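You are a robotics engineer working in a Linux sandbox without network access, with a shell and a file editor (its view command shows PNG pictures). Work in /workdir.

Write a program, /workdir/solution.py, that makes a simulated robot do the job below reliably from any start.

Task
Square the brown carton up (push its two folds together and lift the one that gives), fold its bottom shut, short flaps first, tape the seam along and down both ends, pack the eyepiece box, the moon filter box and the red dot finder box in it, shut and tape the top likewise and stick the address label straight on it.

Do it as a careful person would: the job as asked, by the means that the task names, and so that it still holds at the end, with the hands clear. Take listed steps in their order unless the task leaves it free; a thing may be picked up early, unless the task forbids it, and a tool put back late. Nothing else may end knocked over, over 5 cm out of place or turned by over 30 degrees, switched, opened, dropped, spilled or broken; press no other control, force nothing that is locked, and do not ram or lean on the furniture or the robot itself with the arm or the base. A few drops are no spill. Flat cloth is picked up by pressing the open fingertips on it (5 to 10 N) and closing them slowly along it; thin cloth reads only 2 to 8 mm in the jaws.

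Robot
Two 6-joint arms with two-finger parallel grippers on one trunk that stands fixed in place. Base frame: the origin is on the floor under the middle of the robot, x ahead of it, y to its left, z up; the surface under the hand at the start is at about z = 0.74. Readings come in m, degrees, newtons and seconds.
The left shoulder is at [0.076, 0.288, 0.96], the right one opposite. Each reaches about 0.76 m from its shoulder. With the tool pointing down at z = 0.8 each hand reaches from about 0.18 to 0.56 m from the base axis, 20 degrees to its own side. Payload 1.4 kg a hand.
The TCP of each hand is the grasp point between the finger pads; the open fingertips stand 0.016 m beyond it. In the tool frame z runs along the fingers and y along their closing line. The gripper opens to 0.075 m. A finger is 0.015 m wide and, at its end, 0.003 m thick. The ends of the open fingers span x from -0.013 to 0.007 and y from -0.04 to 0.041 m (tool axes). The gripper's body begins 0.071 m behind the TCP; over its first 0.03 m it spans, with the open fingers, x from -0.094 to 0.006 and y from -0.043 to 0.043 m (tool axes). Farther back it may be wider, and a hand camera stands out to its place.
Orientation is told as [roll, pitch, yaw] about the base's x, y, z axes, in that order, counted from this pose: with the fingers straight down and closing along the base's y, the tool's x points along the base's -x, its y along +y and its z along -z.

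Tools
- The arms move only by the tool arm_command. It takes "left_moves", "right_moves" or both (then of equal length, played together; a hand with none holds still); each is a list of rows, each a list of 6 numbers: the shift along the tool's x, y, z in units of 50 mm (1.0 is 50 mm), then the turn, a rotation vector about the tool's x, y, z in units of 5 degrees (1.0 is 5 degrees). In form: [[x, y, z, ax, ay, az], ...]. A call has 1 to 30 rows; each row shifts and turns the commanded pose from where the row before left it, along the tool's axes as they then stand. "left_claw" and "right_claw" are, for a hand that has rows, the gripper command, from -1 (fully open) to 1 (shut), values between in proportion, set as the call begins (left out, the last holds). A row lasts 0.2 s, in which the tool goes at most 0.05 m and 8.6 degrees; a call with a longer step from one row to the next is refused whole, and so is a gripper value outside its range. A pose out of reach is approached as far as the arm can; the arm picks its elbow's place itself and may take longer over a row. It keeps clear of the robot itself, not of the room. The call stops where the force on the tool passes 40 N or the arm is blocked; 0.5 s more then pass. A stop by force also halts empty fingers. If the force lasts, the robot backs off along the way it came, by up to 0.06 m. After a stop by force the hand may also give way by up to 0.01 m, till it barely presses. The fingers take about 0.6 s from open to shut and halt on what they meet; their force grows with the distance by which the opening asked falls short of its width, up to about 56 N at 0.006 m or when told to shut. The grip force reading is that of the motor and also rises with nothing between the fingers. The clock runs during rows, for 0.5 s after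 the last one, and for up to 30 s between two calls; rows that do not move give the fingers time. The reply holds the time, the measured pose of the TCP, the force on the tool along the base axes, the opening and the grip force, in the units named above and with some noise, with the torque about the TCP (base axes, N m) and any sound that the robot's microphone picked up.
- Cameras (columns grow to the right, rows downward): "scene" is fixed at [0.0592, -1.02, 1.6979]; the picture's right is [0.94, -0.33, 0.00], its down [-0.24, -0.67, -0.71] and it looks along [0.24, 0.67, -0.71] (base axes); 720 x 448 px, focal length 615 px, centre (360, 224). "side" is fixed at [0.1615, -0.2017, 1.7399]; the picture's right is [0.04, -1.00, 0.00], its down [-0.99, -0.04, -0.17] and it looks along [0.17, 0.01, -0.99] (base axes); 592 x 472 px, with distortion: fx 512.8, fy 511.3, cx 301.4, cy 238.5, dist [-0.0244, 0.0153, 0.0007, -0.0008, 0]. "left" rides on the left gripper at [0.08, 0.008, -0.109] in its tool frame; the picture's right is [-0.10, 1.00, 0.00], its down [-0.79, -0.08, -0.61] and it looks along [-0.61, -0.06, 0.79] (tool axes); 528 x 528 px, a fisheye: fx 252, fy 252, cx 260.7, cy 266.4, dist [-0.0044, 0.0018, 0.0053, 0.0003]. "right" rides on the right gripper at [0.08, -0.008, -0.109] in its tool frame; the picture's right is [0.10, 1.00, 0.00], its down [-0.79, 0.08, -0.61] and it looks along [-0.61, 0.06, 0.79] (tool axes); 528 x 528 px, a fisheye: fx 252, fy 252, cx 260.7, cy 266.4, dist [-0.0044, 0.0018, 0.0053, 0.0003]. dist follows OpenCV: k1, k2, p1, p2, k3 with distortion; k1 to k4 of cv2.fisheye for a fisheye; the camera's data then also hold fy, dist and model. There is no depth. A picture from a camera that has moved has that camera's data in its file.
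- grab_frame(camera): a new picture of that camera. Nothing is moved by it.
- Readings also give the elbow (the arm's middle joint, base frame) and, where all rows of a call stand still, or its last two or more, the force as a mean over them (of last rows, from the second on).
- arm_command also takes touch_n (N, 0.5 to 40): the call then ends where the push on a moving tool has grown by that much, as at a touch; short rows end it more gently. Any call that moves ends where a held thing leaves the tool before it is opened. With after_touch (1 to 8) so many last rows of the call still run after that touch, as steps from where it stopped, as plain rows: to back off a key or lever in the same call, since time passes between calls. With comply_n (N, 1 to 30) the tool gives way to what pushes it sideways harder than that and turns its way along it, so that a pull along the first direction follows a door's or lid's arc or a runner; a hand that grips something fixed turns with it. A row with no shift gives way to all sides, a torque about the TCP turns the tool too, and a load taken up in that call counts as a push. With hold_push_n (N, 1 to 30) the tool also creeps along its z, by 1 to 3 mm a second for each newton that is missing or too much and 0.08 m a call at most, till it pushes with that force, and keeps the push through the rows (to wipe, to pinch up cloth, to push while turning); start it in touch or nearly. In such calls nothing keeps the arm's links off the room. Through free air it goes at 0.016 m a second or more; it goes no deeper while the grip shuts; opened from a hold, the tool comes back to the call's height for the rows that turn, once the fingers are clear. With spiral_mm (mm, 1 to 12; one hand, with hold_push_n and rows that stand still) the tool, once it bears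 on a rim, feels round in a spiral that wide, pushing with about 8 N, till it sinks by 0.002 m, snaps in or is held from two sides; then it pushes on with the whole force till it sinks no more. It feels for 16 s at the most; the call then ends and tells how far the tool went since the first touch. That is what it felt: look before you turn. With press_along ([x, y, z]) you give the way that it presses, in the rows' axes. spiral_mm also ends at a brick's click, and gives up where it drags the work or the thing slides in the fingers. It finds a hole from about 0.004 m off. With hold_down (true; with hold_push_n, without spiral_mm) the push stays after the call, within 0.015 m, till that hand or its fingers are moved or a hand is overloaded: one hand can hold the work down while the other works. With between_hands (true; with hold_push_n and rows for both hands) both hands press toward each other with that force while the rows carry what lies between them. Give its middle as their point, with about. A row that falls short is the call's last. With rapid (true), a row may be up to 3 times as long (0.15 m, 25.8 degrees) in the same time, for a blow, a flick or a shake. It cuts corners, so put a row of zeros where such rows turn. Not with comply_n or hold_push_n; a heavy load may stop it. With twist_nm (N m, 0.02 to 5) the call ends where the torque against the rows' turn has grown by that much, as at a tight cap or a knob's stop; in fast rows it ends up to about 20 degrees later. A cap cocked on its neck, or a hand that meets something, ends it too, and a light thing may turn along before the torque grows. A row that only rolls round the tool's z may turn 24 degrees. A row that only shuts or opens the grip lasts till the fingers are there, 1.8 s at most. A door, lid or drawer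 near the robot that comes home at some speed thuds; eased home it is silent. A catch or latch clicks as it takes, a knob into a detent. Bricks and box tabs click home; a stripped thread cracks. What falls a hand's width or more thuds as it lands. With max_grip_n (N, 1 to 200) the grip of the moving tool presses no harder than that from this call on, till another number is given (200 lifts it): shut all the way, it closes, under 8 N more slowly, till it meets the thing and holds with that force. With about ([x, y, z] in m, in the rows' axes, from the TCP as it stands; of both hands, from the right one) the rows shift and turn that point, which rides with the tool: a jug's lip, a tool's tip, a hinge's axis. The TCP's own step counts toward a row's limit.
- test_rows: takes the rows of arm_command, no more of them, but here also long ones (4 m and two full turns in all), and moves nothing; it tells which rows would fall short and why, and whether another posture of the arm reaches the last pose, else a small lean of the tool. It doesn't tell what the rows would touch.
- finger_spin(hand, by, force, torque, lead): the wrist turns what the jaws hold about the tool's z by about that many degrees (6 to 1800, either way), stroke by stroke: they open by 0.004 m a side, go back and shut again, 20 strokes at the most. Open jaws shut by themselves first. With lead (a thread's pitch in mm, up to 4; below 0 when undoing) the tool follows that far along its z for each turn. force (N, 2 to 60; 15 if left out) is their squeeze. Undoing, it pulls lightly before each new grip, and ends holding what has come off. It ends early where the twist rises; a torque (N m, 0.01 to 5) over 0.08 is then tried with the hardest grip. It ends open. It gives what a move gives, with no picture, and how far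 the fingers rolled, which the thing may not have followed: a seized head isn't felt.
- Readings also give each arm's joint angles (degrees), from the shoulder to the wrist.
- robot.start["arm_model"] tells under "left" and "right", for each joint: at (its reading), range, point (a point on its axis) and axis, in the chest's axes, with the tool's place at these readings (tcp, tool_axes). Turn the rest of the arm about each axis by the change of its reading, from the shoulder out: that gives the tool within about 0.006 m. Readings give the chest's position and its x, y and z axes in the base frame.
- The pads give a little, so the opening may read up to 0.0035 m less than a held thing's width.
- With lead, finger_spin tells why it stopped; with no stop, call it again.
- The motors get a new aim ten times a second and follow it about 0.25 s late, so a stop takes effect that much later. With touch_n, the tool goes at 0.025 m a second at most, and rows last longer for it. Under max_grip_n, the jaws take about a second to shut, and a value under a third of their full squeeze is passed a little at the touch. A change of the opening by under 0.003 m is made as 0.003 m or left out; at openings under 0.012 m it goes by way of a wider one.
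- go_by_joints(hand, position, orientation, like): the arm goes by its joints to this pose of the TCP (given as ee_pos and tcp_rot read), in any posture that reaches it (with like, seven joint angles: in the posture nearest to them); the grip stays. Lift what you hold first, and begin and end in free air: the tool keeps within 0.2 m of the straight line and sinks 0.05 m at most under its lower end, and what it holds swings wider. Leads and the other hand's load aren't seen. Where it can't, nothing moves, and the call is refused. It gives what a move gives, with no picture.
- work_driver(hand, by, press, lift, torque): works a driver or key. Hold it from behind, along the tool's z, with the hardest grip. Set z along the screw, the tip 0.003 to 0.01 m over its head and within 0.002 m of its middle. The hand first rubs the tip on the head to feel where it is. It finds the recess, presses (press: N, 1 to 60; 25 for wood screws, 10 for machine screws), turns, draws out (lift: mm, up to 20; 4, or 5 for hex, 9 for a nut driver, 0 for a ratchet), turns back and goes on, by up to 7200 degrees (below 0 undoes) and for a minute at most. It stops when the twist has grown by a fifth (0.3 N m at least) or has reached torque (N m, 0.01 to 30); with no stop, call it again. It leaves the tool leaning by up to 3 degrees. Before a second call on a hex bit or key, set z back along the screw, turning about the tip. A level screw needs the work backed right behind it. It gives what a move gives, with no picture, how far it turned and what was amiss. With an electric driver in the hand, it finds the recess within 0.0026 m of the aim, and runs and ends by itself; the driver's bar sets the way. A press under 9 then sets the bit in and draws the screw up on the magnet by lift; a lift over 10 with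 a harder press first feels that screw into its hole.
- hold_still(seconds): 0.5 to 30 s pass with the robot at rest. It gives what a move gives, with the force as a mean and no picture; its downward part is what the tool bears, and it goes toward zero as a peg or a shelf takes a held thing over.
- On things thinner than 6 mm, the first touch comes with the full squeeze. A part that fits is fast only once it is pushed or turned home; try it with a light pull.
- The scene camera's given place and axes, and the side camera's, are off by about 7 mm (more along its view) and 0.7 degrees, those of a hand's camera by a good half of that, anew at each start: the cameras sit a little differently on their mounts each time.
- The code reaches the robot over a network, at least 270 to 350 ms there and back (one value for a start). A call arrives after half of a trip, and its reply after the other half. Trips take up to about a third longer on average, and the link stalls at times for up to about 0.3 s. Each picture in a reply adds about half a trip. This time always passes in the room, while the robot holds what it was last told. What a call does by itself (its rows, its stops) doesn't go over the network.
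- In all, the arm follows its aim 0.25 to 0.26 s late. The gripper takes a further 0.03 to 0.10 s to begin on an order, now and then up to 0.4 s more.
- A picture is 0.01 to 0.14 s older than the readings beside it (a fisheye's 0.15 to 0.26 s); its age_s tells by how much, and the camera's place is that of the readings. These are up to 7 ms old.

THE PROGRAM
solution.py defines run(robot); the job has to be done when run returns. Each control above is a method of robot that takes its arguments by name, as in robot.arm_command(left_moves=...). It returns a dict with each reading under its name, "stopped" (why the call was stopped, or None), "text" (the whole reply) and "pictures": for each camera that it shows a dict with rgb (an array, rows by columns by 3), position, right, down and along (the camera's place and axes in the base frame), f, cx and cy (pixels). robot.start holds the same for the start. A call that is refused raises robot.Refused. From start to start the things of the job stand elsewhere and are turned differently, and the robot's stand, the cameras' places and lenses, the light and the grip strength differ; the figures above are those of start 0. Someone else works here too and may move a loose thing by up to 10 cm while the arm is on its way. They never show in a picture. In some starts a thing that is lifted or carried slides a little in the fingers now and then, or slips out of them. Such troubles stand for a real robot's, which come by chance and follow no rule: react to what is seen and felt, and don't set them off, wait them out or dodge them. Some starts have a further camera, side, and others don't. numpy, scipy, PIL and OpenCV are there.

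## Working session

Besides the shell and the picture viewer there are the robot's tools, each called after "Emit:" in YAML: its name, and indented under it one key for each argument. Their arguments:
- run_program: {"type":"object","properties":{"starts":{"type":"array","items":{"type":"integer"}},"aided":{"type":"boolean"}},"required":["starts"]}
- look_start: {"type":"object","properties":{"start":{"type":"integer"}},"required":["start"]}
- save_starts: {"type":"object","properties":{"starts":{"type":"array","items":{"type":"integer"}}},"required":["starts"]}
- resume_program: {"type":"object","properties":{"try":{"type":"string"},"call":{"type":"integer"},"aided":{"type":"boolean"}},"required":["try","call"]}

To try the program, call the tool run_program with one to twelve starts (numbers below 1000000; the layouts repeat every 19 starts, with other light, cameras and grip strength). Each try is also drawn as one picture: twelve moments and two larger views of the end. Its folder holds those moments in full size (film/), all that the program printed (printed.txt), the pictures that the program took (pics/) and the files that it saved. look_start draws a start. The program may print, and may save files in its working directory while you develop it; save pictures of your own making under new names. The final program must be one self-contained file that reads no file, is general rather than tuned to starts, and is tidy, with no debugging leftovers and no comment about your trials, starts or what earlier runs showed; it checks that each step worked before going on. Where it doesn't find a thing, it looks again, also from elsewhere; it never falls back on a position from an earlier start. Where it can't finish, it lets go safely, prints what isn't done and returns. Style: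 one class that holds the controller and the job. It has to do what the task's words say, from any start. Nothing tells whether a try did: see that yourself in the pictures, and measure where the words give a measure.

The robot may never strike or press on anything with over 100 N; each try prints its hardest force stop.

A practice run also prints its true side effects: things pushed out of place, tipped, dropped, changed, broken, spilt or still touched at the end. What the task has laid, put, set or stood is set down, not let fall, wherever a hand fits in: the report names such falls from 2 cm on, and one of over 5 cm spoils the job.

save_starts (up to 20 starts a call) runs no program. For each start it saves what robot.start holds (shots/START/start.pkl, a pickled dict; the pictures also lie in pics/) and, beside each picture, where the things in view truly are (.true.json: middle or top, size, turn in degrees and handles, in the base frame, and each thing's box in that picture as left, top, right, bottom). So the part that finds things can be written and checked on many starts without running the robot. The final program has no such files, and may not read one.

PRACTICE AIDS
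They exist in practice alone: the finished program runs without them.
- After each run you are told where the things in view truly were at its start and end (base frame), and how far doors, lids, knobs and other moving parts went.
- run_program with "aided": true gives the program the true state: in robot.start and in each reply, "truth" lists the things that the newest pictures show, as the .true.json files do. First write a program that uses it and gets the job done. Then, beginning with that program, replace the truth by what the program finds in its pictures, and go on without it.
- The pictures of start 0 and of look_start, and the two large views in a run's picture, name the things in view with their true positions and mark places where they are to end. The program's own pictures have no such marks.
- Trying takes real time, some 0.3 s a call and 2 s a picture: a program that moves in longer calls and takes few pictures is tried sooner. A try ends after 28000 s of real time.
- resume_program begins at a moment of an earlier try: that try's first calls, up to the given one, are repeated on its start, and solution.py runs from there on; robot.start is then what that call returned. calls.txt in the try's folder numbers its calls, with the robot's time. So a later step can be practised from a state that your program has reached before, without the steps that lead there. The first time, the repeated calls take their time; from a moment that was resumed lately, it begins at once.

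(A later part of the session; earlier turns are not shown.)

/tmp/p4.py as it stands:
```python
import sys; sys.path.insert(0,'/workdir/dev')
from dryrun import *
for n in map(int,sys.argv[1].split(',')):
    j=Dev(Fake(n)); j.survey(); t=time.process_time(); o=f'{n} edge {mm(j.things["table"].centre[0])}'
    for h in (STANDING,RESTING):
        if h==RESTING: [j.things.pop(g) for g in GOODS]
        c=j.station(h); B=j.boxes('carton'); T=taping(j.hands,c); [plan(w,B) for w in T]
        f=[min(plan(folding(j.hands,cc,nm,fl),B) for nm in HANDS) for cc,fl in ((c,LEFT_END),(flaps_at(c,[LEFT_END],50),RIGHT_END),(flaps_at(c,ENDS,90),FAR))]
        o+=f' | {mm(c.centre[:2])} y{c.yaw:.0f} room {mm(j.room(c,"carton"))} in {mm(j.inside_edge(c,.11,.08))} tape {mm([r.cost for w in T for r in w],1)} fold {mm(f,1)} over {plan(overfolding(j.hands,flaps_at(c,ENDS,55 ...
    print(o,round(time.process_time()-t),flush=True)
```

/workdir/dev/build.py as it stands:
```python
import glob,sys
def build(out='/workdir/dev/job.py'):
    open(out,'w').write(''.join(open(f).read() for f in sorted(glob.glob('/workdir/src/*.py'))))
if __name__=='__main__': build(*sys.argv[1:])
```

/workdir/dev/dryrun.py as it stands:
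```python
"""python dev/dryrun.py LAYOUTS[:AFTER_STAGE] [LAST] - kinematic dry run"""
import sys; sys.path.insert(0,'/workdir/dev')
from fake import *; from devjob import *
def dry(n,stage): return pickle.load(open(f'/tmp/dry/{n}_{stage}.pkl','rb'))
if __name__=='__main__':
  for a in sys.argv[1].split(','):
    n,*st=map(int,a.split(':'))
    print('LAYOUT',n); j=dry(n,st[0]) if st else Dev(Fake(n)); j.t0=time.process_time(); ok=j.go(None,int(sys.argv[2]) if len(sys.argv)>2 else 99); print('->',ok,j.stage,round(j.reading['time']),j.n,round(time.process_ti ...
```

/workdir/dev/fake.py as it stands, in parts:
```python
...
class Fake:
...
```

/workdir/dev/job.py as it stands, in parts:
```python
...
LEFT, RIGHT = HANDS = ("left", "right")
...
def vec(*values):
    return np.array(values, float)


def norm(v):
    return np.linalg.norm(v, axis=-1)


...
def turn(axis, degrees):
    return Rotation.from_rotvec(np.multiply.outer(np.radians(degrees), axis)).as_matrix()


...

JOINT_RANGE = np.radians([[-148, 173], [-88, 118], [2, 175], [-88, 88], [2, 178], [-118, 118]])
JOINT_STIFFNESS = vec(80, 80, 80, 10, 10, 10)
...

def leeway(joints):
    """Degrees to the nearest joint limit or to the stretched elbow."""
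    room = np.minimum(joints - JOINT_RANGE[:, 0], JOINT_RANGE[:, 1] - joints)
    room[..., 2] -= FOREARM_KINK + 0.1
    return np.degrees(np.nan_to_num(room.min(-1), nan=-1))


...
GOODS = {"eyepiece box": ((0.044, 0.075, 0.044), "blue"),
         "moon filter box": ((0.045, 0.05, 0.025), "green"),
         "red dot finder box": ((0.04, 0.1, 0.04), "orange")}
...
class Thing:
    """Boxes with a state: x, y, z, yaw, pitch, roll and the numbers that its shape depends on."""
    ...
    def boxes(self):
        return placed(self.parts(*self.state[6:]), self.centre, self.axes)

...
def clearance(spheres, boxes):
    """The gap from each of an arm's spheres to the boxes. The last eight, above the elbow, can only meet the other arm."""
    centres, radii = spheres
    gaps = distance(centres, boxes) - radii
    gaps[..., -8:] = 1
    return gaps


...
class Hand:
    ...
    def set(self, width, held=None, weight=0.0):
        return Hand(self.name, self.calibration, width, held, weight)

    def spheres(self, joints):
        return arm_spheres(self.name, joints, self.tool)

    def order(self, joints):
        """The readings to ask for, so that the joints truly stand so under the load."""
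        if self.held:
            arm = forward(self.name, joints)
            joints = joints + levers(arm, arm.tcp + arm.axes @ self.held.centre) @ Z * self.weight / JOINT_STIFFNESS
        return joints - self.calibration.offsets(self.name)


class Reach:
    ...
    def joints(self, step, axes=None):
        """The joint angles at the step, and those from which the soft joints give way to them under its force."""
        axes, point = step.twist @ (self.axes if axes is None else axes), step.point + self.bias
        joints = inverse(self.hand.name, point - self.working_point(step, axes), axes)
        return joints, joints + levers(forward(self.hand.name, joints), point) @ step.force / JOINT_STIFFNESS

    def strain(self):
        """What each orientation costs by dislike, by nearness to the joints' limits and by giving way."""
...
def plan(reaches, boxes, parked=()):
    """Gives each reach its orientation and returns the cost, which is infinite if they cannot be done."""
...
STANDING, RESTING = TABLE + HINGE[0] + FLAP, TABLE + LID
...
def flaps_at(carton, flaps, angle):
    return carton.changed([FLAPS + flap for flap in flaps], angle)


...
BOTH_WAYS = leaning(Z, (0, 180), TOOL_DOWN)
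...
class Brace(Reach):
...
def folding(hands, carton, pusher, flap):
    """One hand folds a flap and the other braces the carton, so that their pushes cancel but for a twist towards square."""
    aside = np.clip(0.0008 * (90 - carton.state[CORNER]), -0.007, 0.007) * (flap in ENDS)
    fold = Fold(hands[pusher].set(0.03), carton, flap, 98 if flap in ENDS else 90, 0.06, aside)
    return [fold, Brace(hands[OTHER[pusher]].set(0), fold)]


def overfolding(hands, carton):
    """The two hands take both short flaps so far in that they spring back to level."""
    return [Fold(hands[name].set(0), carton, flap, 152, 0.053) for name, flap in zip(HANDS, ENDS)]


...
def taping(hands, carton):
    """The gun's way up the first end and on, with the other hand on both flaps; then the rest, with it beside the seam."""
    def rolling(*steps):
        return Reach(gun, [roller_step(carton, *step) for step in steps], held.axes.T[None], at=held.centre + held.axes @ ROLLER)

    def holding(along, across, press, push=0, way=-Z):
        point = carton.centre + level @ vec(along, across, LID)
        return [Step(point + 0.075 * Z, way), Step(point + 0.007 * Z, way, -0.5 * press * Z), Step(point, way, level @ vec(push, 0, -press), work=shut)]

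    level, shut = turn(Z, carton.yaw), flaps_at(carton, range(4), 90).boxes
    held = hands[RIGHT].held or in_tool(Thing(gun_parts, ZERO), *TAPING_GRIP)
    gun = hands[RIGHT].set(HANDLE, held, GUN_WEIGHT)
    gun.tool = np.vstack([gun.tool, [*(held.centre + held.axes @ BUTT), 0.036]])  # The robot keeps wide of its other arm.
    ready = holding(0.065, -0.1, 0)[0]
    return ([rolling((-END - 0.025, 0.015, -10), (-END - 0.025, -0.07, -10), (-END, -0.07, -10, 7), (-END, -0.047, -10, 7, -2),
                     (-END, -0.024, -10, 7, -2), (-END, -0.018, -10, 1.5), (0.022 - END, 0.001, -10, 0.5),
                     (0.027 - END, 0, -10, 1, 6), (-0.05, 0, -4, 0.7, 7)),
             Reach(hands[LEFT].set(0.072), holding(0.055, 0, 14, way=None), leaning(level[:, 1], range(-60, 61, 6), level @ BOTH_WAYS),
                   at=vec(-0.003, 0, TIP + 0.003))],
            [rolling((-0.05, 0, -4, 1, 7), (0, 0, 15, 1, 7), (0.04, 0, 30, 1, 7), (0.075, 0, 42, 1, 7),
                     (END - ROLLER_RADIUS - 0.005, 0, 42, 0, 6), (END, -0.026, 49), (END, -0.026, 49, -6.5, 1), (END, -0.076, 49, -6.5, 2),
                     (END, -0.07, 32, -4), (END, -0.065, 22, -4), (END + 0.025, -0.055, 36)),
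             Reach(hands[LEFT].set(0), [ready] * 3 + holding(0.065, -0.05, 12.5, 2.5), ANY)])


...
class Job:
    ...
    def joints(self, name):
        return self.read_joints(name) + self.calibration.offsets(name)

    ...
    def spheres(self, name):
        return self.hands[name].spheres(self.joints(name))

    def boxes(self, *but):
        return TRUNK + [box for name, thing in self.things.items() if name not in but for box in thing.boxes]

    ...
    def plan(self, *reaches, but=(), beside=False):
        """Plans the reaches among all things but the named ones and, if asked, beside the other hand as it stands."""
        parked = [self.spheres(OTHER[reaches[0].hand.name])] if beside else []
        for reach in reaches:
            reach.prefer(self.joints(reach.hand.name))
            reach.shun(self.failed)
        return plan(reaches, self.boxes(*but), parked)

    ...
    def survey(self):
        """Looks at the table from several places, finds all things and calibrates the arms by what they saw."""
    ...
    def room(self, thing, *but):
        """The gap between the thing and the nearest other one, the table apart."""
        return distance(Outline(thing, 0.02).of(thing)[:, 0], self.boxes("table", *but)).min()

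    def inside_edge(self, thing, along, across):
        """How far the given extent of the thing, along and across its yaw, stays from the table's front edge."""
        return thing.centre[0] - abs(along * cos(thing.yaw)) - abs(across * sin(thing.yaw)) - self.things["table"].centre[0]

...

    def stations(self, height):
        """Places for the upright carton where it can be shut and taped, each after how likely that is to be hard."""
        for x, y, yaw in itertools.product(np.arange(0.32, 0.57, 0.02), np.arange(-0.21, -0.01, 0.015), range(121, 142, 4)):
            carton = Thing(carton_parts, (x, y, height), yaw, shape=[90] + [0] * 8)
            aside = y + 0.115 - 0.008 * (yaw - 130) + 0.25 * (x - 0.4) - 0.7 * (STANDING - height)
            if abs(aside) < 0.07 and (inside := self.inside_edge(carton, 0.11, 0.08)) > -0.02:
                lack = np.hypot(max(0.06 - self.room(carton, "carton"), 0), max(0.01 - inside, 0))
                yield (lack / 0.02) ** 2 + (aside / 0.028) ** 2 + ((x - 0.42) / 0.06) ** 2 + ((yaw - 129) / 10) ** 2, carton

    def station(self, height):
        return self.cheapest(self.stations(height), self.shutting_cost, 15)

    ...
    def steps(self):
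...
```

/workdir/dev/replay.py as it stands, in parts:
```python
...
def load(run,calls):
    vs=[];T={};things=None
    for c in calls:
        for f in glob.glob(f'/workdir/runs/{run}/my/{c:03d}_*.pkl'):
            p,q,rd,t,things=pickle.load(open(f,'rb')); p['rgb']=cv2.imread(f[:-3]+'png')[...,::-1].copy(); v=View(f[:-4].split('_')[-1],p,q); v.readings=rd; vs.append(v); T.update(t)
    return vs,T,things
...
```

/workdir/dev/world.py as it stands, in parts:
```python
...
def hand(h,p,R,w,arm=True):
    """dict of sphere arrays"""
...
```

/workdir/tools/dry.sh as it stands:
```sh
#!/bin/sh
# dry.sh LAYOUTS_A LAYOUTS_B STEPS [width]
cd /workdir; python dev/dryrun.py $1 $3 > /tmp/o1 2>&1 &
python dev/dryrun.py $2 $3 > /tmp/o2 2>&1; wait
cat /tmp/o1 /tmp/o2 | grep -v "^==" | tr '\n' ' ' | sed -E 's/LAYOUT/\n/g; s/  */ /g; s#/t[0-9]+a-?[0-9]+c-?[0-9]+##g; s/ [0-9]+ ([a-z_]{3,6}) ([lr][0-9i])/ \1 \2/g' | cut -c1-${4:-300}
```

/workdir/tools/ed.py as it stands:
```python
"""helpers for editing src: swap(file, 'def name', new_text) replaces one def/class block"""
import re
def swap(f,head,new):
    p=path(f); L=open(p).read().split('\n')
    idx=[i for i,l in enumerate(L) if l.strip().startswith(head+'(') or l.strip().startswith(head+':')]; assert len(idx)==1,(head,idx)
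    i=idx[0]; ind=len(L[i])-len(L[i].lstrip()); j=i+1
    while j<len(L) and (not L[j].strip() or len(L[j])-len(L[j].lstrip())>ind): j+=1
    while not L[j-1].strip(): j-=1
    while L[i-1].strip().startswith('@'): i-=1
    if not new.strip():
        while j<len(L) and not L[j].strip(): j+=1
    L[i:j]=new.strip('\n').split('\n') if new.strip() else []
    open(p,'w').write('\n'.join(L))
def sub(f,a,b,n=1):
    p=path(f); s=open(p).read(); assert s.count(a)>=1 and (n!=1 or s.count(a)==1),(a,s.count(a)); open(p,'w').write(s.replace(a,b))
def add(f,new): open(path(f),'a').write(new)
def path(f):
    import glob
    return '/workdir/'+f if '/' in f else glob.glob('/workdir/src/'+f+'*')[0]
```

```bash
cd /workdir; cat > /tmp/p6.py <<'E'
import sys; sys.path.insert(0,'/workdir/dev')
from dryrun import *
n=int(sys.argv[1]); h=(STANDING,RESTING)[int(sys.argv[2])]; xs,ys,yaws=map(eval,sys.argv[3:6])
j=Dev(Fake(n)); j.survey()
if h==RESTING: [j.things.pop(g) for g in GOODS]
B=j.boxes('carton')
for x in xs:
  for y in ys:
    o=f'{x} {y}:'
    for yaw in yaws:
        c=Thing(carton_parts,(x,y,h),yaw,shape=[90]+[0]*8); room=j.room(c,'carton')
        if room<.005: o+=' | -'; continue
        T=taping(j.hands,c); [plan(w,B) for w in T]
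        f=min(plan(folding(j.hands,flaps_at(c,ENDS,90),nm,FAR),B) for nm in HANDS)
        o+=f' | y{yaw} r{mm(room)} i{mm(j.inside_edge(c,.11,.08))} T{mm([r.cost for w in T for r in w],1)} F{f:.0f} O{plan(overfolding(j.hands,flaps_at(c,ENDS,55)),B):.0f}'
    print(o,flush=True)
E
python /tmp/p6.py 1 1 "(.40,.42,.44,.46,.48)" "(-.21,-.19,-.17,-.15)" "(121,126,131)" > /tmp/o1 & python /tmp/p6.py 7 0 "(.45,.47,.49)" "(-.16,-.13,-.10,-.07)" "(127,132,137)" > /tmp/o2; wait; cat /tmp/o1 /tmp/o2
```

```text
0.4 -0.21: | y121 r62 i-41 T0,0,inf,inf F1 O1 | y126 r68 i-45 T0,0,inf,inf F0 O0 | y131 r77 i-48 T0,0,inf,inf F0 O1
0.4 -0.19: | y121 r47 i-41 T0,0,inf,inf F1 O0 | y126 r55 i-45 T0,0,inf,inf F0 O0 | y131 r64 i-48 T0,0,inf,inf F0 O0
0.4 -0.17: | y121 r36 i-41 T0,0,5,0 F1 O1 | y126 r44 i-45 T0,0,inf,inf F0 O0 | y131 r50 i-48 T0,0,inf,inf F0 O3
0.4 -0.15: | y121 r25 i-41 T0,0,3,0 F1 O0 | y126 r32 i-45 T0,0,inf,inf F0 O0 | y131 r38 i-48 T0,0,inf,inf F0 O3
0.42 -0.21: | y121 r53 i-21 T0,0,inf,inf F1 O1 | y126 r56 i-25 T0,0,inf,inf F0 O0 | y131 r63 i-28 T0,0,inf,inf F0 O1
0.42 -0.19: | y121 r34 i-21 T0,0,inf,inf F1 O3 | y126 r40 i-25 T0,0,inf,inf F0 O0 | y131 r49 i-28 T0,0,inf,inf F0 O0
0.42 -0.17: | y121 r19 i-21 T0,0,4,4 F1 O3 | y126 r27 i-25 T0,0,inf,inf F0 O0 | y131 r35 i-28 T0,0,inf,inf F0 O0
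0.42 -0.15: | y121 r8 i-21 T0,0,2,8 F1 O3 | y126 r16 i-25 T0,0,4,0 F0 O1 | y131 r22 i-28 T0,0,inf,inf F0 O3
0.44 -0.21: | y121 r49 i-1 T0,1,inf,inf F4 O2 | y126 r50 i-5 T0,1,inf,inf F2 O1 | y131 r53 i-8 T0,1,inf,inf F1 O1
0.44 -0.19: | y121 r29 i-1 T0,0,5,24 F1 O0 | y126 r31 i-5 T0,0,inf,inf F1 O1 | y131 r35 i-8 T0,0,inf,inf F1 O0
0.44 -0.17: | y121 r10 i-1 T0,0,3,21 F1 O0 | y126 r12 i-5 T0,0,5,1 F0 O0 | y131 r21 i-8 T0,0,inf,inf F0 O1
0.44 -0.15: | - | - | y131 r8 i-8 T0,0,inf,inf F0 O0
0.46 -0.21: | y121 r53 i19 T0,1,5,29 F4 O2 | y126 r50 i15 T0,1,inf,inf F3 O2 | y131 r50 i12 T0,1,inf,inf F1 O3
0.46 -0.19: | y121 r35 i19 T0,1,inf,inf F4 O1 | y126 r30 i15 T0,1,inf,inf F2 O1 | y131 r30 i12 T0,1,inf,inf F1 O1
0.46 -0.17: | y121 r18 i19 T0,0,inf,inf F4 O2 | y126 r12 i15 T0,0,4,7 F1 O1 | y131 r11 i12 T0,0,inf,inf F1 O1
0.46 -0.15: | - | - | -
0.48 -0.21: | y121 r63 i39 T0,2,inf,inf F5 O3 | y126 r57 i35 T0,2,inf,inf F3 O4 | y131 r53 i32 T0,2,inf,inf F2 O4
0.48 -0.19: | y121 r46 i39 T0,1,inf,inf F4 O2 | y126 r40 i35 T0,1,4,15 F3 O3 | y131 r34 i32 T0,1,inf,inf F1 O4
0.48 -0.17: | y121 r28 i39 T0,1,inf,inf F4 O2 | y126 r22 i35 T0,0,2,21 F2 O2 | y131 r17 i32 T0,0,5,2 F1 O2
0.48 -0.15: | y121 r12 i39 T0,0,inf,inf F4 O1 | y126 r6 i35 T0,0,1,28 F2 O2 | -
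0.45 -0.16: | y127 r152 i-52 T0,0,0,6 F2 O6 | y132 r149 i-55 T0,0,2,1 F1 O8 | y137 r147 i-57 T0,0,inf,inf F0 O8
0.45 -0.13: | y127 r130 i-52 T0,0,0,22 F1 O5 | y132 r133 i-55 T0,0,0,1 F1 O7 | y137 r136 i-57 T0,0,2,0 F0 O6
0.45 -0.1: | y127 r101 i-52 T0,0,inf,inf F1 O2 | y132 r103 i-55 T0,0,0,8 F1 O4 | y137 r107 i-57 T0,0,0,0 F0 O4
0.45 -0.07: | y127 r71 i-52 T0,0,inf,inf F0 O1 | y132 r74 i-55 T0,0,0,24 F1 O3 | y137 r77 i-57 T0,0,0,1 F0 O4
0.47 -0.16: | y127 r154 i-32 T0,1,0,11 F2 O6 | y132 r158 i-35 T0,1,1,1 F2 O13 | y137 r159 i-37 T0,1,5,0 F1 O18
0.47 -0.13: | y127 r127 i-32 T0,0,inf,inf F2 O6 | y132 r129 i-35 T0,0,0,3 F1 O13 | y137 r132 i-37 T0,0,1,0 F0 O18
0.47 -0.1: | y127 r97 i-32 T0,0,inf,inf F2 O6 | y132 r99 i-35 T0,0,0,14 F1 O13 | y137 r103 i-37 T0,0,0,1 F0 O10
0.47 -0.07: | y127 r68 i-32 T0,0,inf,inf F1 O6 | y132 r70 i-35 T0,0,inf,inf F1 O6 | y137 r73 i-37 T0,0,0,5 F0 O7
0.49 -0.16: | y127 r140 i-12 T0,2,0,18 F4 O8 | y132 r140 i-15 T0,2,1,2 F2 O13 | y137 r139 i-17 T0,2,4,0 F2 O18
0.49 -0.13: | y127 r119 i-12 T0,1,inf,inf F2 O6 | y132 r126 i-15 T0,1,0,6 F2 O13 | y137 r129 i-17 T0,1,1,1 F1 O18
0.49 -0.1: | y127 r94 i-12 T0,0,inf,inf F2 O6 | y132 r96 i-15 T0,0,0,21 F1 O13 | y137 r99 i-17 T0,0,0,2 F0 O18
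0.49 -0.07: | y127 r65 i-12 T0,0,inf,inf F2 O6 | y132 r66 i-15 T0,0,inf,inf F1 O13 | y137 r70 i-17 T0,0,0,9 F0 O18
```

```bash
cd /workdir; cat > /tmp/p7.py <<'E'
import sys; sys.path.insert(0,'/workdir/dev')
from dryrun import *
import job
j=Dev(Fake(1)); j.survey()
for (x,y,yaw,h) in ((.44,-.19,126,RESTING),(.42,-.17,131,RESTING),(.45,-.16,137,STANDING),(.4,-.09,133,STANDING)):
  c=Thing(carton_parts,(x,y,h),yaw,shape=[90]+[0]*8)
  for lean in (-20,-10,0):
    job.TAPING_GRIP=vec(-0.05, -0.018, -0.005), turn(Y, lean) @ BOTH_WAYS[1]
    T=taping(j.hands,c); o=f'{x} {y} {yaw} lean {lean}'
    for g,idx in ((T[0][0],(1,2)),(T[1][0],(6,7))):
        for i in idx:
            q,p=g.joints(g.steps[i]); o+=' | '+mm(np.degrees(g.hand.order(p)),1)
    print(o)
E
python /tmp/p7.py
```

```text
0.44 -0.19 126 lean -20 | -21,24,97,-1,33,-20 | -17,21,105,7,26,-9 | 72,2,139,-25,150,-42 | 72,11,144,-39,150,-41
0.44 -0.19 126 lean -10 | -22,24,108,-30,30,-6 | -19,21,116,-22,24,5 | 71,2,149,-49,141,-51 | 71,15,153,-65,141,-50
0.44 -0.19 126 lean 0 | -23,29,116,-61,31,10 | -19,26,123,-55,26,20 | 68,5,156,-70,131,-57 | 68,22,158,-88,131,-56
0.42 -0.17 131 lean -20 | -18,23,98,1,31,-22 | -14,20,106,9,24,-11 | 79,-2,142,-24,151,-41 | 79,9,148,-39,151,-40
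0.42 -0.17 131 lean -10 | -19,23,109,-29,28,-8 | -16,21,117,-21,22,3 | 77,-1,152,-48,143,-51 | 77,13,156,-65,143,-50
0.42 -0.17 131 lean 0 | -20,28,117,-62,29,10 | -17,26,125,-55,23,20 | 75,2,159,-71,132,-57 | 75,21,162,-90,132,-56
0.45 -0.16 137 lean -20 | -14,33,66,25,30,-25 | -11,27,77,33,22,-13 | 74,-15,135,-11,141,-46 | 74,-9,144,-24,141,-45
0.45 -0.16 137 lean -10 | -15,28,84,-7,26,-9 | -12,24,93,1,20,2 | 72,-19,145,-28,131,-53 | 72,-11,153,-43,131,-52
0.45 -0.16 137 lean 0 | -16,28,96,-41,27,10 | -13,25,105,-34,21,20 | 68,-20,153,-44,119,-57 | 68,-8,160,-62,119,-56
0.4 -0.09 133 lean -20 | -7,13,97,5,39,-14 | -3,9,104,13,32,-3 | 84,4,116,-2,155,-38 | 84,9,124,-13,155,-38
0.4 -0.09 133 lean -10 | -8,11,109,-21,37,-3 | -4,7,116,-13,31,8 | 84,1,128,-26,147,-50 | 84,8,135,-38,147,-49
0.4 -0.09 133 lean 0 | -9,13,119,-49,38,10 | -5,9,125,-42,33,20 | 82,-0,138,-46,137,-57 | 82,9,143,-59,137,-56
```

```bash
cd /workdir; cat > /tmp/p7.py <<'E'
import sys; sys.path.insert(0,'/workdir/dev')
from dryrun import *
import job
j=Dev(Fake(1)); j.survey()
for lean in (-20,-15,-10):
  job.TAPING_GRIP=vec(-0.05, -0.018, -0.005), turn(Y, lean) @ BOTH_WAYS[1]
  for (x,y,yaw,h) in ((.44,-.19,126,RESTING),(.42,-.17,131,RESTING),(.45,-.16,137,STANDING)):
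    c=Thing(carton_parts,(x,y,h),yaw,shape=[90]+[0]*8); B=j.boxes('carton',*GOODS)
    g=taping(j.hands,c)[1][0]; o=f'lean {lean} {x} {y} {yaw} strain {g.strain()[0]:.1f} plan {plan([g],B):.1f}'
    for i,s in enumerate(g.steps):
        q,p=g.joints(s); cl=clearance(g.hand.spheres(q),B); o+=f' |{leeway(g.hand.order(p)):.0f},{cl.min()*1000:.0f}@{cl.argmin()-len(cl)}'
    print(o)
E
python /tmp/p7.py
```

```text
lean -20 0.44 -0.19 126 strain 1.7 plan 1.7 |41,104@-24 |23,102@-26 |16,100@-26 |15,100@-26 |18,100@-26 |18,74@-26 |16,74@-26 |11,24@-26 |10,30@-26 |10,36@-26 |16,45@-26
lean -20 0.42 -0.17 131 strain 3.2 plan 3.2 |39,104@-24 |21,102@-26 |13,100@-26 |12,100@-26 |15,100@-26 |15,74@-26 |13,74@-26 |8,24@-26 |7,30@-26 |7,36@-26 |13,45@-26
lean -20 0.45 -0.16 137 strain 0.7 plan 0.7 |39,177@-24 |43,175@-26 |31,174@-26 |25,161@-11 |26,140@-11 |21,107@-11 |20,107@-11 |12,97@-26 |18,104@-26 |22,109@-26 |22,118@-26
lean -15 0.44 -0.19 126 strain 4.4 plan 4.4 |35,104@-24 |18,102@-26 |11,100@-26 |10,100@-26 |13,100@-26 |13,74@-26 |11,74@-26 |7,24@-26 |5,30@-26 |5,36@-26 |11,45@-26
lean -15 0.42 -0.17 131 strain inf plan inf |34,104@-24 |16,102@-26 |9,100@-26 |7,100@-26 |10,100@-26 |10,74@-26 |8,74@-26 |3,24@-26 |2,30@-26 |3,36@-26 |8,45@-26
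lean -15 0.45 -0.16 137 strain 2.6 plan 2.6 |37,177@-24 |38,175@-26 |26,174@-26 |20,167@-11 |21,147@-18 |16,108@-18 |15,108@-18 |7,97@-26 |13,104@-26 |17,109@-26 |17,118@-26
lean -10 0.44 -0.19 126 strain inf plan inf |29,104@-24 |13,102@-26 |6,100@-26 |5,100@-26 |8,100@-26 |8,74@-26 |7,74@-26 |3,24@-26 |1,30@-26 |1,36@-26 |6,45@-26
lean -10 0.42 -0.17 131 strain inf plan inf |28,104@-24 |11,102@-26 |4,100@-26 |2,100@-26 |5,100@-26 |5,73@-103 |4,73@-103 |-1,24@-26 |-3,30@-26 |-2,36@-26 |3,45@-26
lean -10 0.45 -0.16 137 strain inf plan inf |35,177@-24 |32,175@-26 |21,174@-26 |15,173@-26 |17,151@-18 |12,113@-18 |11,113@-18 |3,97@-26 |8,104@-26 |12,109@-26 |12,118@-26
```

```bash
cd /workdir; cat > /tmp/e4.py <<'E'
import sys; sys.path.insert(0,'/workdir/tools')
from ed import *
sub('a','''JOINT_RANGE = np.radians([[-148, 173], [-88, 118], [2, 175],''','''JOINT_RANGE = np.radians([[-148, 173], [-88, 118], [21.5, 169],''')
swap('a','def leeway','''
def leeway(joints):
    """Degrees to the nearest joint limit; that of the elbow keeps it from being stretched."""
    room = np.minimum(joints - JOINT_RANGE[:, 0], JOINT_RANGE[:, 1] - joints)
    return np.degrees(np.nan_to_num(room.min(-1), nan=-1))
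''')
sub('e','holding(0.065, -0.05, 12.5, 2.5)','holding(0.078, -0.055, 12.5, 2.5)')
sub('e','holding(0.065, -0.1, 0)','holding(0.078, -0.1, 0)')
E
python /tmp/e4.py; python dev/build.py; cat > /tmp/p8.py <<'E'
import sys; sys.path.insert(0,'/workdir/dev')
from dryrun import *
j=Dev(Fake(1)); print([ (d['at'],d['range']) for d in pickle.load(open(sorted(__import__('glob').glob('/workdir/shots/*/start.pkl'))[0],'rb'))['arm_model']['right']['joints']] if 0 else '')
rng=np.random.default_rng(0)
h=j.hands[RIGHT].set(.075)
for j3 in (140,150,155,160,165):
    q=np.radians(np.c_[np.zeros(4000),rng.uniform(-30,60,4000),np.full(4000,j3),rng.uniform(-80,80,4000),rng.uniform(10,170,4000),rng.uniform(-110,110,4000)])
    C,r=h.spheres(q); D=(norm(C[:,:-17,None]-C[:,None,-8:])-r[:-17,None]-r[-8:]).min((1,2)); bad=D<.01
    print(j3,bad.mean().round(3), 'min J4 of bad',np.degrees(q[bad,3].min()).round() if bad.any() else '')
E
python /tmp/p8.py; python /tmp/p6.py 1 1 "(.42,.44,.46)" "(-.22,-.2,-.18)" "(121,126,131)" > /tmp/o1 & python /tmp/p6.py 7 0 "(.47,.49)" "(-.19,-.16,-.13,-.10)" "(127,132,137)" > /tmp/o2; wait; cat /tmp/o1 /tmp/o2
```

```text
140 0.121 min J4 of bad 14.0
150 0.23 min J4 of bad -5.0
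155 0.301 min J4 of bad -26.0
160 0.366 min J4 of bad -47.0
165 0.441 min J4 of bad -62.0
0.42 -0.22: | y121 r62 i-21 T0,1,1,1 F1 O1 | y126 r65 i-25 T0,1,3,0 F1 O1 | y131 r71 i-28 T0,1,inf,inf F0 O0
0.42 -0.2: | y121 r43 i-21 T0,0,0,1 F1 O0 | y126 r48 i-25 T0,0,1,0 F0 O0 | y131 r55 i-28 T0,0,4,0 F0 O0
0.42 -0.18: | y121 r26 i-21 T0,0,0,0 F1 O0 | y126 r33 i-25 T0,0,0,0 F0 O0 | y131 r42 i-28 T0,0,2,0 F0 O0
0.44 -0.22: | y121 r59 i-1 T0,1,0,2 F4 O2 | y126 r60 i-5 T0,1,2,0 F2 O2 | y131 r63 i-8 T0,1,5,0 F1 O2
0.44 -0.2: | y121 r39 i-1 T0,0,0,4 F3 O1 | y126 r40 i-5 T0,0,1,0 F1 O1 | y131 r44 i-8 T0,0,3,0 F1 O0
0.44 -0.18: | y121 r19 i-1 T0,0,0,5 F1 O0 | y126 r21 i-5 T0,0,0,0 F0 O0 | y131 r27 i-8 T0,0,1,0 F0 O0
0.46 -0.22: | y121 r62 i19 T0,2,0,5 F4 O2 | y126 r60 i15 T0,2,1,1 F3 O3 | y131 r60 i12 T0,2,4,0 F1 O4
0.46 -0.2: | y121 r44 i19 T0,1,0,12 F4 O2 | y126 r40 i15 T0,1,0,1 F2 O2 | y131 r40 i12 T0,1,2,0 F1 O3
0.46 -0.18: | y121 r27 i19 T0,0,0,15 F4 O1 | y126 r21 i15 T0,0,0,1 F2 O1 | y131 r20 i12 T0,0,1,0 F1 O1
0.47 -0.19: | y127 r163 i-32 T0,3,0,1 F4 O9 | y132 r160 i-35 T0,3,0,0 F2 O13 | y137 r157 i-37 T0,2,1,0 F2 O18
0.47 -0.16: | y127 r154 i-32 T0,1,0,1 F2 O6 | y132 r158 i-35 T0,1,0,0 F2 O13 | y137 r159 i-37 T0,1,0,0 F1 O18
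0.47 -0.13: | y127 r127 i-32 T0,0,0,12 F2 O6 | y132 r129 i-35 T0,0,0,1 F1 O13 | y137 r132 i-37 T0,0,0,0 F0 O18
0.47 -0.1: | y127 r97 i-32 T0,0,inf,inf F2 O6 | y132 r99 i-35 T0,0,0,2 F1 O13 | y137 r103 i-37 T0,0,0,0 F0 O10
0.49 -0.19: | y127 r143 i-12 T0,3,0,0 F5 O11 | y132 r140 i-15 T0,3,0,0 F3 O14 | y137 r139 i-17 T0,3,0,0 F3 O18
0.49 -0.16: | y127 r140 i-12 T0,2,0,2 F4 O8 | y132 r140 i-15 T0,2,0,0 F2 O13 | y137 r139 i-17 T0,2,0,0 F2 O18
0.49 -0.13: | y127 r119 i-12 T0,1,0,19 F2 O6 | y132 r126 i-15 T0,1,0,1 F2 O13 | y137 r129 i-17 T0,1,0,0 F2 O18
0.49 -0.1: | y127 r94 i-12 T0,0,inf,inf F2 O6 | y132 r96 i-15 T0,0,0,5 F1 O13 | y137 r99 i-17 T0,0,0,0 F0 O18
```

```bash
cd /workdir; cat > /tmp/e5.py <<'E'
import sys; sys.path.insert(0,'/workdir/tools')
from ed import *
swap('g','def stations','''
    def stations(self, height):
        """Places for the upright carton where it can be shut and taped, each after how likely that is to be hard."""
        for x, y, yaw in itertools.product(np.arange(0.32, 0.57, 0.02), np.arange(-0.225, -0.02, 0.015), range(121, 142, 4)):
            carton = Thing(carton_parts, (x, y, height), yaw, shape=[90] + [0] * 8)
            aside = y + 0.145 - 0.008 * (yaw - 130) + 0.25 * (x - 0.4) - 0.4 * (STANDING - height)
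            inside, room = self.inside_edge(carton, 0.11, 0.08), self.room(carton, "carton")
            if abs(aside) < 0.07 and inside > -0.035 and room > 0.01:
                lack = np.hypot(max(0.06 - room, 0), max(0.005 - inside, 0))
                yield (lack / 0.02) ** 2 + (aside / 0.03) ** 2 + ((x - 0.41) / 0.06) ** 2 + ((yaw - 129) / 8) ** 2, carton
''')
E
python /tmp/e5.py; python dev/build.py; grep -h "out of reach" runs/07*/trace.txt | sed -E 's/.*\((row [0-9]+: )?//; s/short by.*//' | sort | uniq -c; python /tmp/p4.py 1,0,6,2,14 > /tmp/o1 & python /tmp/p4.py 7,10,11,15,8 > /tmp/o2; wait; cat /tmp/o1 /tmp/o2
```

```text
     19 1 is at the shoulder); 
     16 the arm would meet the other arm; 
      7 the arm would meet the robot's body; 
1 edge 315 | 440,-195 y125 room 38 in -4 tape 0,1,0,1 fold 0,4,3 over 4 | 420,-210 y121 room 53 in -21 tape 0,0,1,1 fold 1,0,1 over 0 84
0 edge 223 | 400,-195 y125 room 44 in 48 tape 0,0,0,0 fold 0,3,1 over 3 | 420,-165 y125 room 50 in 68 tape 0,0,0,0 fold 0,1,0 over 0 52
6 edge 210 | 360,-180 y125 room 63 in 22 tape 0,0,0,0 fold 0,3,0 over 2 | 420,-165 y125 room 48 in 82 tape 0,0,0,0 fold 0,1,0 over 0 51
2 edge 205 | 380,-150 y129 room 81 in 44 tape 0,0,0,0 fold 0,3,0 over 2 | 400,-120 y129 room 63 in 64 tape 0,0,0,0 fold 0,1,0 over 0 53
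14 edge 155 | 360,-150 y129 room 55 in 74 tape 0,0,0,0 fold 0,2,0 over 1 | 360,-120 y129 room 53 in 74 tape 0,0,0,0 fold 0,1,0 over 0 30
7 edge 372 | 480,-150 y129 room 143 in -23 tape 0,1,0,1 fold 1,4,2 over 11 | 480,-150 y129 room 143 in -23 tape 0,0,0,1 fold 1,3,1 over 1 188
10 edge 273 | 400,-180 y125 room 61 in -2 tape 0,0,0,0 fold 0,3,0 over 3 | 420,-165 y125 room 45 in 18 tape 0,0,0,0 fold 0,1,0 over 0 60
11 edge 315 | 440,-120 y133 room 118 in -9 tape 0,0,0,0 fold 0,2,1 over 4 | 440,-135 y129 room 126 in -6 tape 0,0,0,0 fold 0,1,0 over 0 57
15 edge 170 | 380,-195 y125 room 40 in 82 tape 0,0,0,0 fold 0,3,0 over 3 | 380,-150 y125 room 37 in 82 tape 0,0,0,0 fold 0,1,0 over 0 59
8 edge 256 | 400,-150 y129 room 101 in 12 tape 0,0,0,0 fold 0,4,0 over 3 | 400,-120 y129 room 101 in 12 tape 0,0,0,0 fold 0,1,0 over 0 51
```

```bash
cd /workdir; grep -B1 "is at the shoulder\|robot's body" runs/07[2-4]*/trace.txt | grep -v "^--" | sed -E 's/runs\/(07.)_start/\1_/; s/.trace.txt.//; s/out of reach, approached as far as the arm can//; s/ w0//g' | cut -c1-200 | head -30
```

```text
072_1[31] 80 push_f |l 389,-135,791 e1,-5,-1 F1,-1,-1 |r 381,-458,909 e-4,6,-5 F-3,2,-0 C=393,-265,742,-91,0 W=63
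072_1     > right hand : row 2 (row 2: joint 4 at its end (1 is at the shoulder); short by 0.004 m and 1.0 degrees)
072_2[651] 1191 travel |l 377,-80,981 e-42,18,23 F-2,2,-1 w30 |r 158,-245,936 e-92,-52,55 F1,-0,0 
072_2     > right hand : row 18 (row 18: the arm would meet the robot's body; short by 0.002 m and 4.0 degrees)
072_2[652] 1192 travel |l 381,-83,978 e-38,15,20 F-2,1,-0 w30 |r 158,-245,935 e-92,-52,55 F1,1,0 
072_2     > right hand : row 1 (row 1: the arm would meet the robot's body; short by 0.008 m and 8.0 degrees)
072_2[653] 1193 travel |l 387,-86,977 e-32,12,19 F-3,1,-1 w30 |r 158,-245,935 e-92,-52,55 F2,-0,1 
072_2     > right hand : row 1 (row 1: the arm would meet the robot's body; short by 0.008 m and 8.0 degrees)
072_2[654] 1195 let_go |l 391,-78,1000 e4,-8,-33 F-0,0,-1 w30 |r 159,-248,962 e-6,9,-26 F0,0,-1 
072_2     > right hand : row 2 (row 2: joint 4 at its end (1 is at the shoulder); short by 0.008 m and 0.0 degrees)
072_2[655] 1196 let_go |l 389,-75,1020 e2,-4,-12 F-1,0,-2 w30 |r 160,-249,963 e-5,8,-25 F-0,0,-0 
072_2     > right hand : row 1 (row 1: joint 4 at its end (1 is at the shoulder); short by 0.014 m and 1.0 degrees)
072_2[662] 1210 travel |l 385,-66,983 e-34,31,25 F-2,1,-1 w30 |r 144,-246,927 e-107,-51,38 F1,-0,1 
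072_2     > right hand : row 16 (row 16: the arm would meet the robot's body; short by 0.005 m and 5.0 degrees)
072_2[663] 1211 travel |l 390,-70,982 e-30,27,24 F-3,2,-1 w30 |r 142,-245,926 e-108,-52,36 F-0,-0,-0 
072_2     > right hand : row 1 (row 1: the arm would meet the robot's body; short by 0.004 m and 4.0 degrees)
072_2[664] 1212 travel |l 395,-73,981 e-24,24,24 F-2,2,-0 w30 |r 142,-245,926 e-108,-52,36 F0,0,-0 
072_2     > right hand : row 1 (row 1: the arm would meet the robot's body; short by 0.008 m and 8.0 degrees)
072_2[665] 1214 let_go |l 398,-60,1023 e4,-3,-14 F0,-0,-1 w30 |r 145,-248,960 e-6,4,-21 F-0,-0,0 
072_2     > right hand : row 3 (row 3: joint 4 at its end (1 is at the shoulder); short by 0.019 m and 0.0 degrees)
072_2[666] 1214 let_go |l 395,-57,1041 e0,0,4 F-0,-1,-0 w30 |r 145,-248,960 e-6,4,-21 F-0,0,-0 
072_2     > right hand : row 1 (row 1: joint 4 at its end (1 is at the shoulder); short by 0.022 m and 2.0 degrees)
074_1[31] 83 push_f |l 387,-134,792 e2,-5,0 F1,-1,-0 |r 385,-449,903 e-2,10,-12 F0,-1,0 C=396,-265,742,-90,0 W=65
074_1     > right hand : row 2 (row 2: joint 4 at its end (1 is at the shoulder); short by 0.011 m and 2.0 degrees)
074_1[32] 84 push_f |l 384,-128,790 e-2,-1,2 F2,-2,-1 |r 384,-450,904 e-2,11,-12 F0,0,0 
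074_1     > right hand : row 1 (row 1: joint 4 at its end (1 is at the shoulder); short by 0.014 m and 2.0 degrees)
074_1[710] 1361 let_go |l 373,-54,1018 e-1,-1,-10 F-0,0,-1 |r 435,-246,1070 e-0,-1,-5 F-3,-1,-2 
074_1     > right hand : row 3 (row 3: joint 4 at its end (1 is at the shoulder); short by 0.006 m and 0.0 degrees)
074_1[711] 1362 let_go |l 374,-54,1027 e-1,-1,-1 F0,-1,-0 |r 435,-245,1072 e0,-1,-4 F-1,0,-0 
074_1     > right hand : row 1 (row 1: joint 4 at its end (1 is at the shoulder); short by 0.004 m and 1.0 degrees)
```

```bash
cd /workdir
time tools/dry.sh 1 7 18 900
```

```text
 1 push_f l17.7 r6.9 bend r5.3 l0.0 swing to 490,-200,818 y-80 take l11.1 lower_ l7.9 take l15.8 lower_ l9.9 take l6.9 lower_ l5.1 swing to 420,-210,793 y121 swing l2.0 r6.2 bend r4.2 l0.2 -> True 18 883 541 157 
 7 push_f l5.3 r6.6 stand_ l5.6 r0.2 bend l0.5 r6.4 swing to 520,-160,818 y-90 take l7.3 take r4.3 peel_l l8.0 press r6.2 press r7.3 -> True 18 861 521 249 
real	4m10.512s
user	6m44.426s
sys	0m2.554s
```

```bash
cd /workdir; cat solution.py; rm -rf /tmp/src_075; cp -r src /tmp/src_075
```

```text
import sys; sys.path.insert(0,'/workdir/dev')
from devjob import *
def run(robot):
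    j=Dev(robot); j.go(); print('stage',j.stage,'calls',j.n,'cpu',round(time.process_time()-j.t0),'wall',round(time.time()-j.w0))
```

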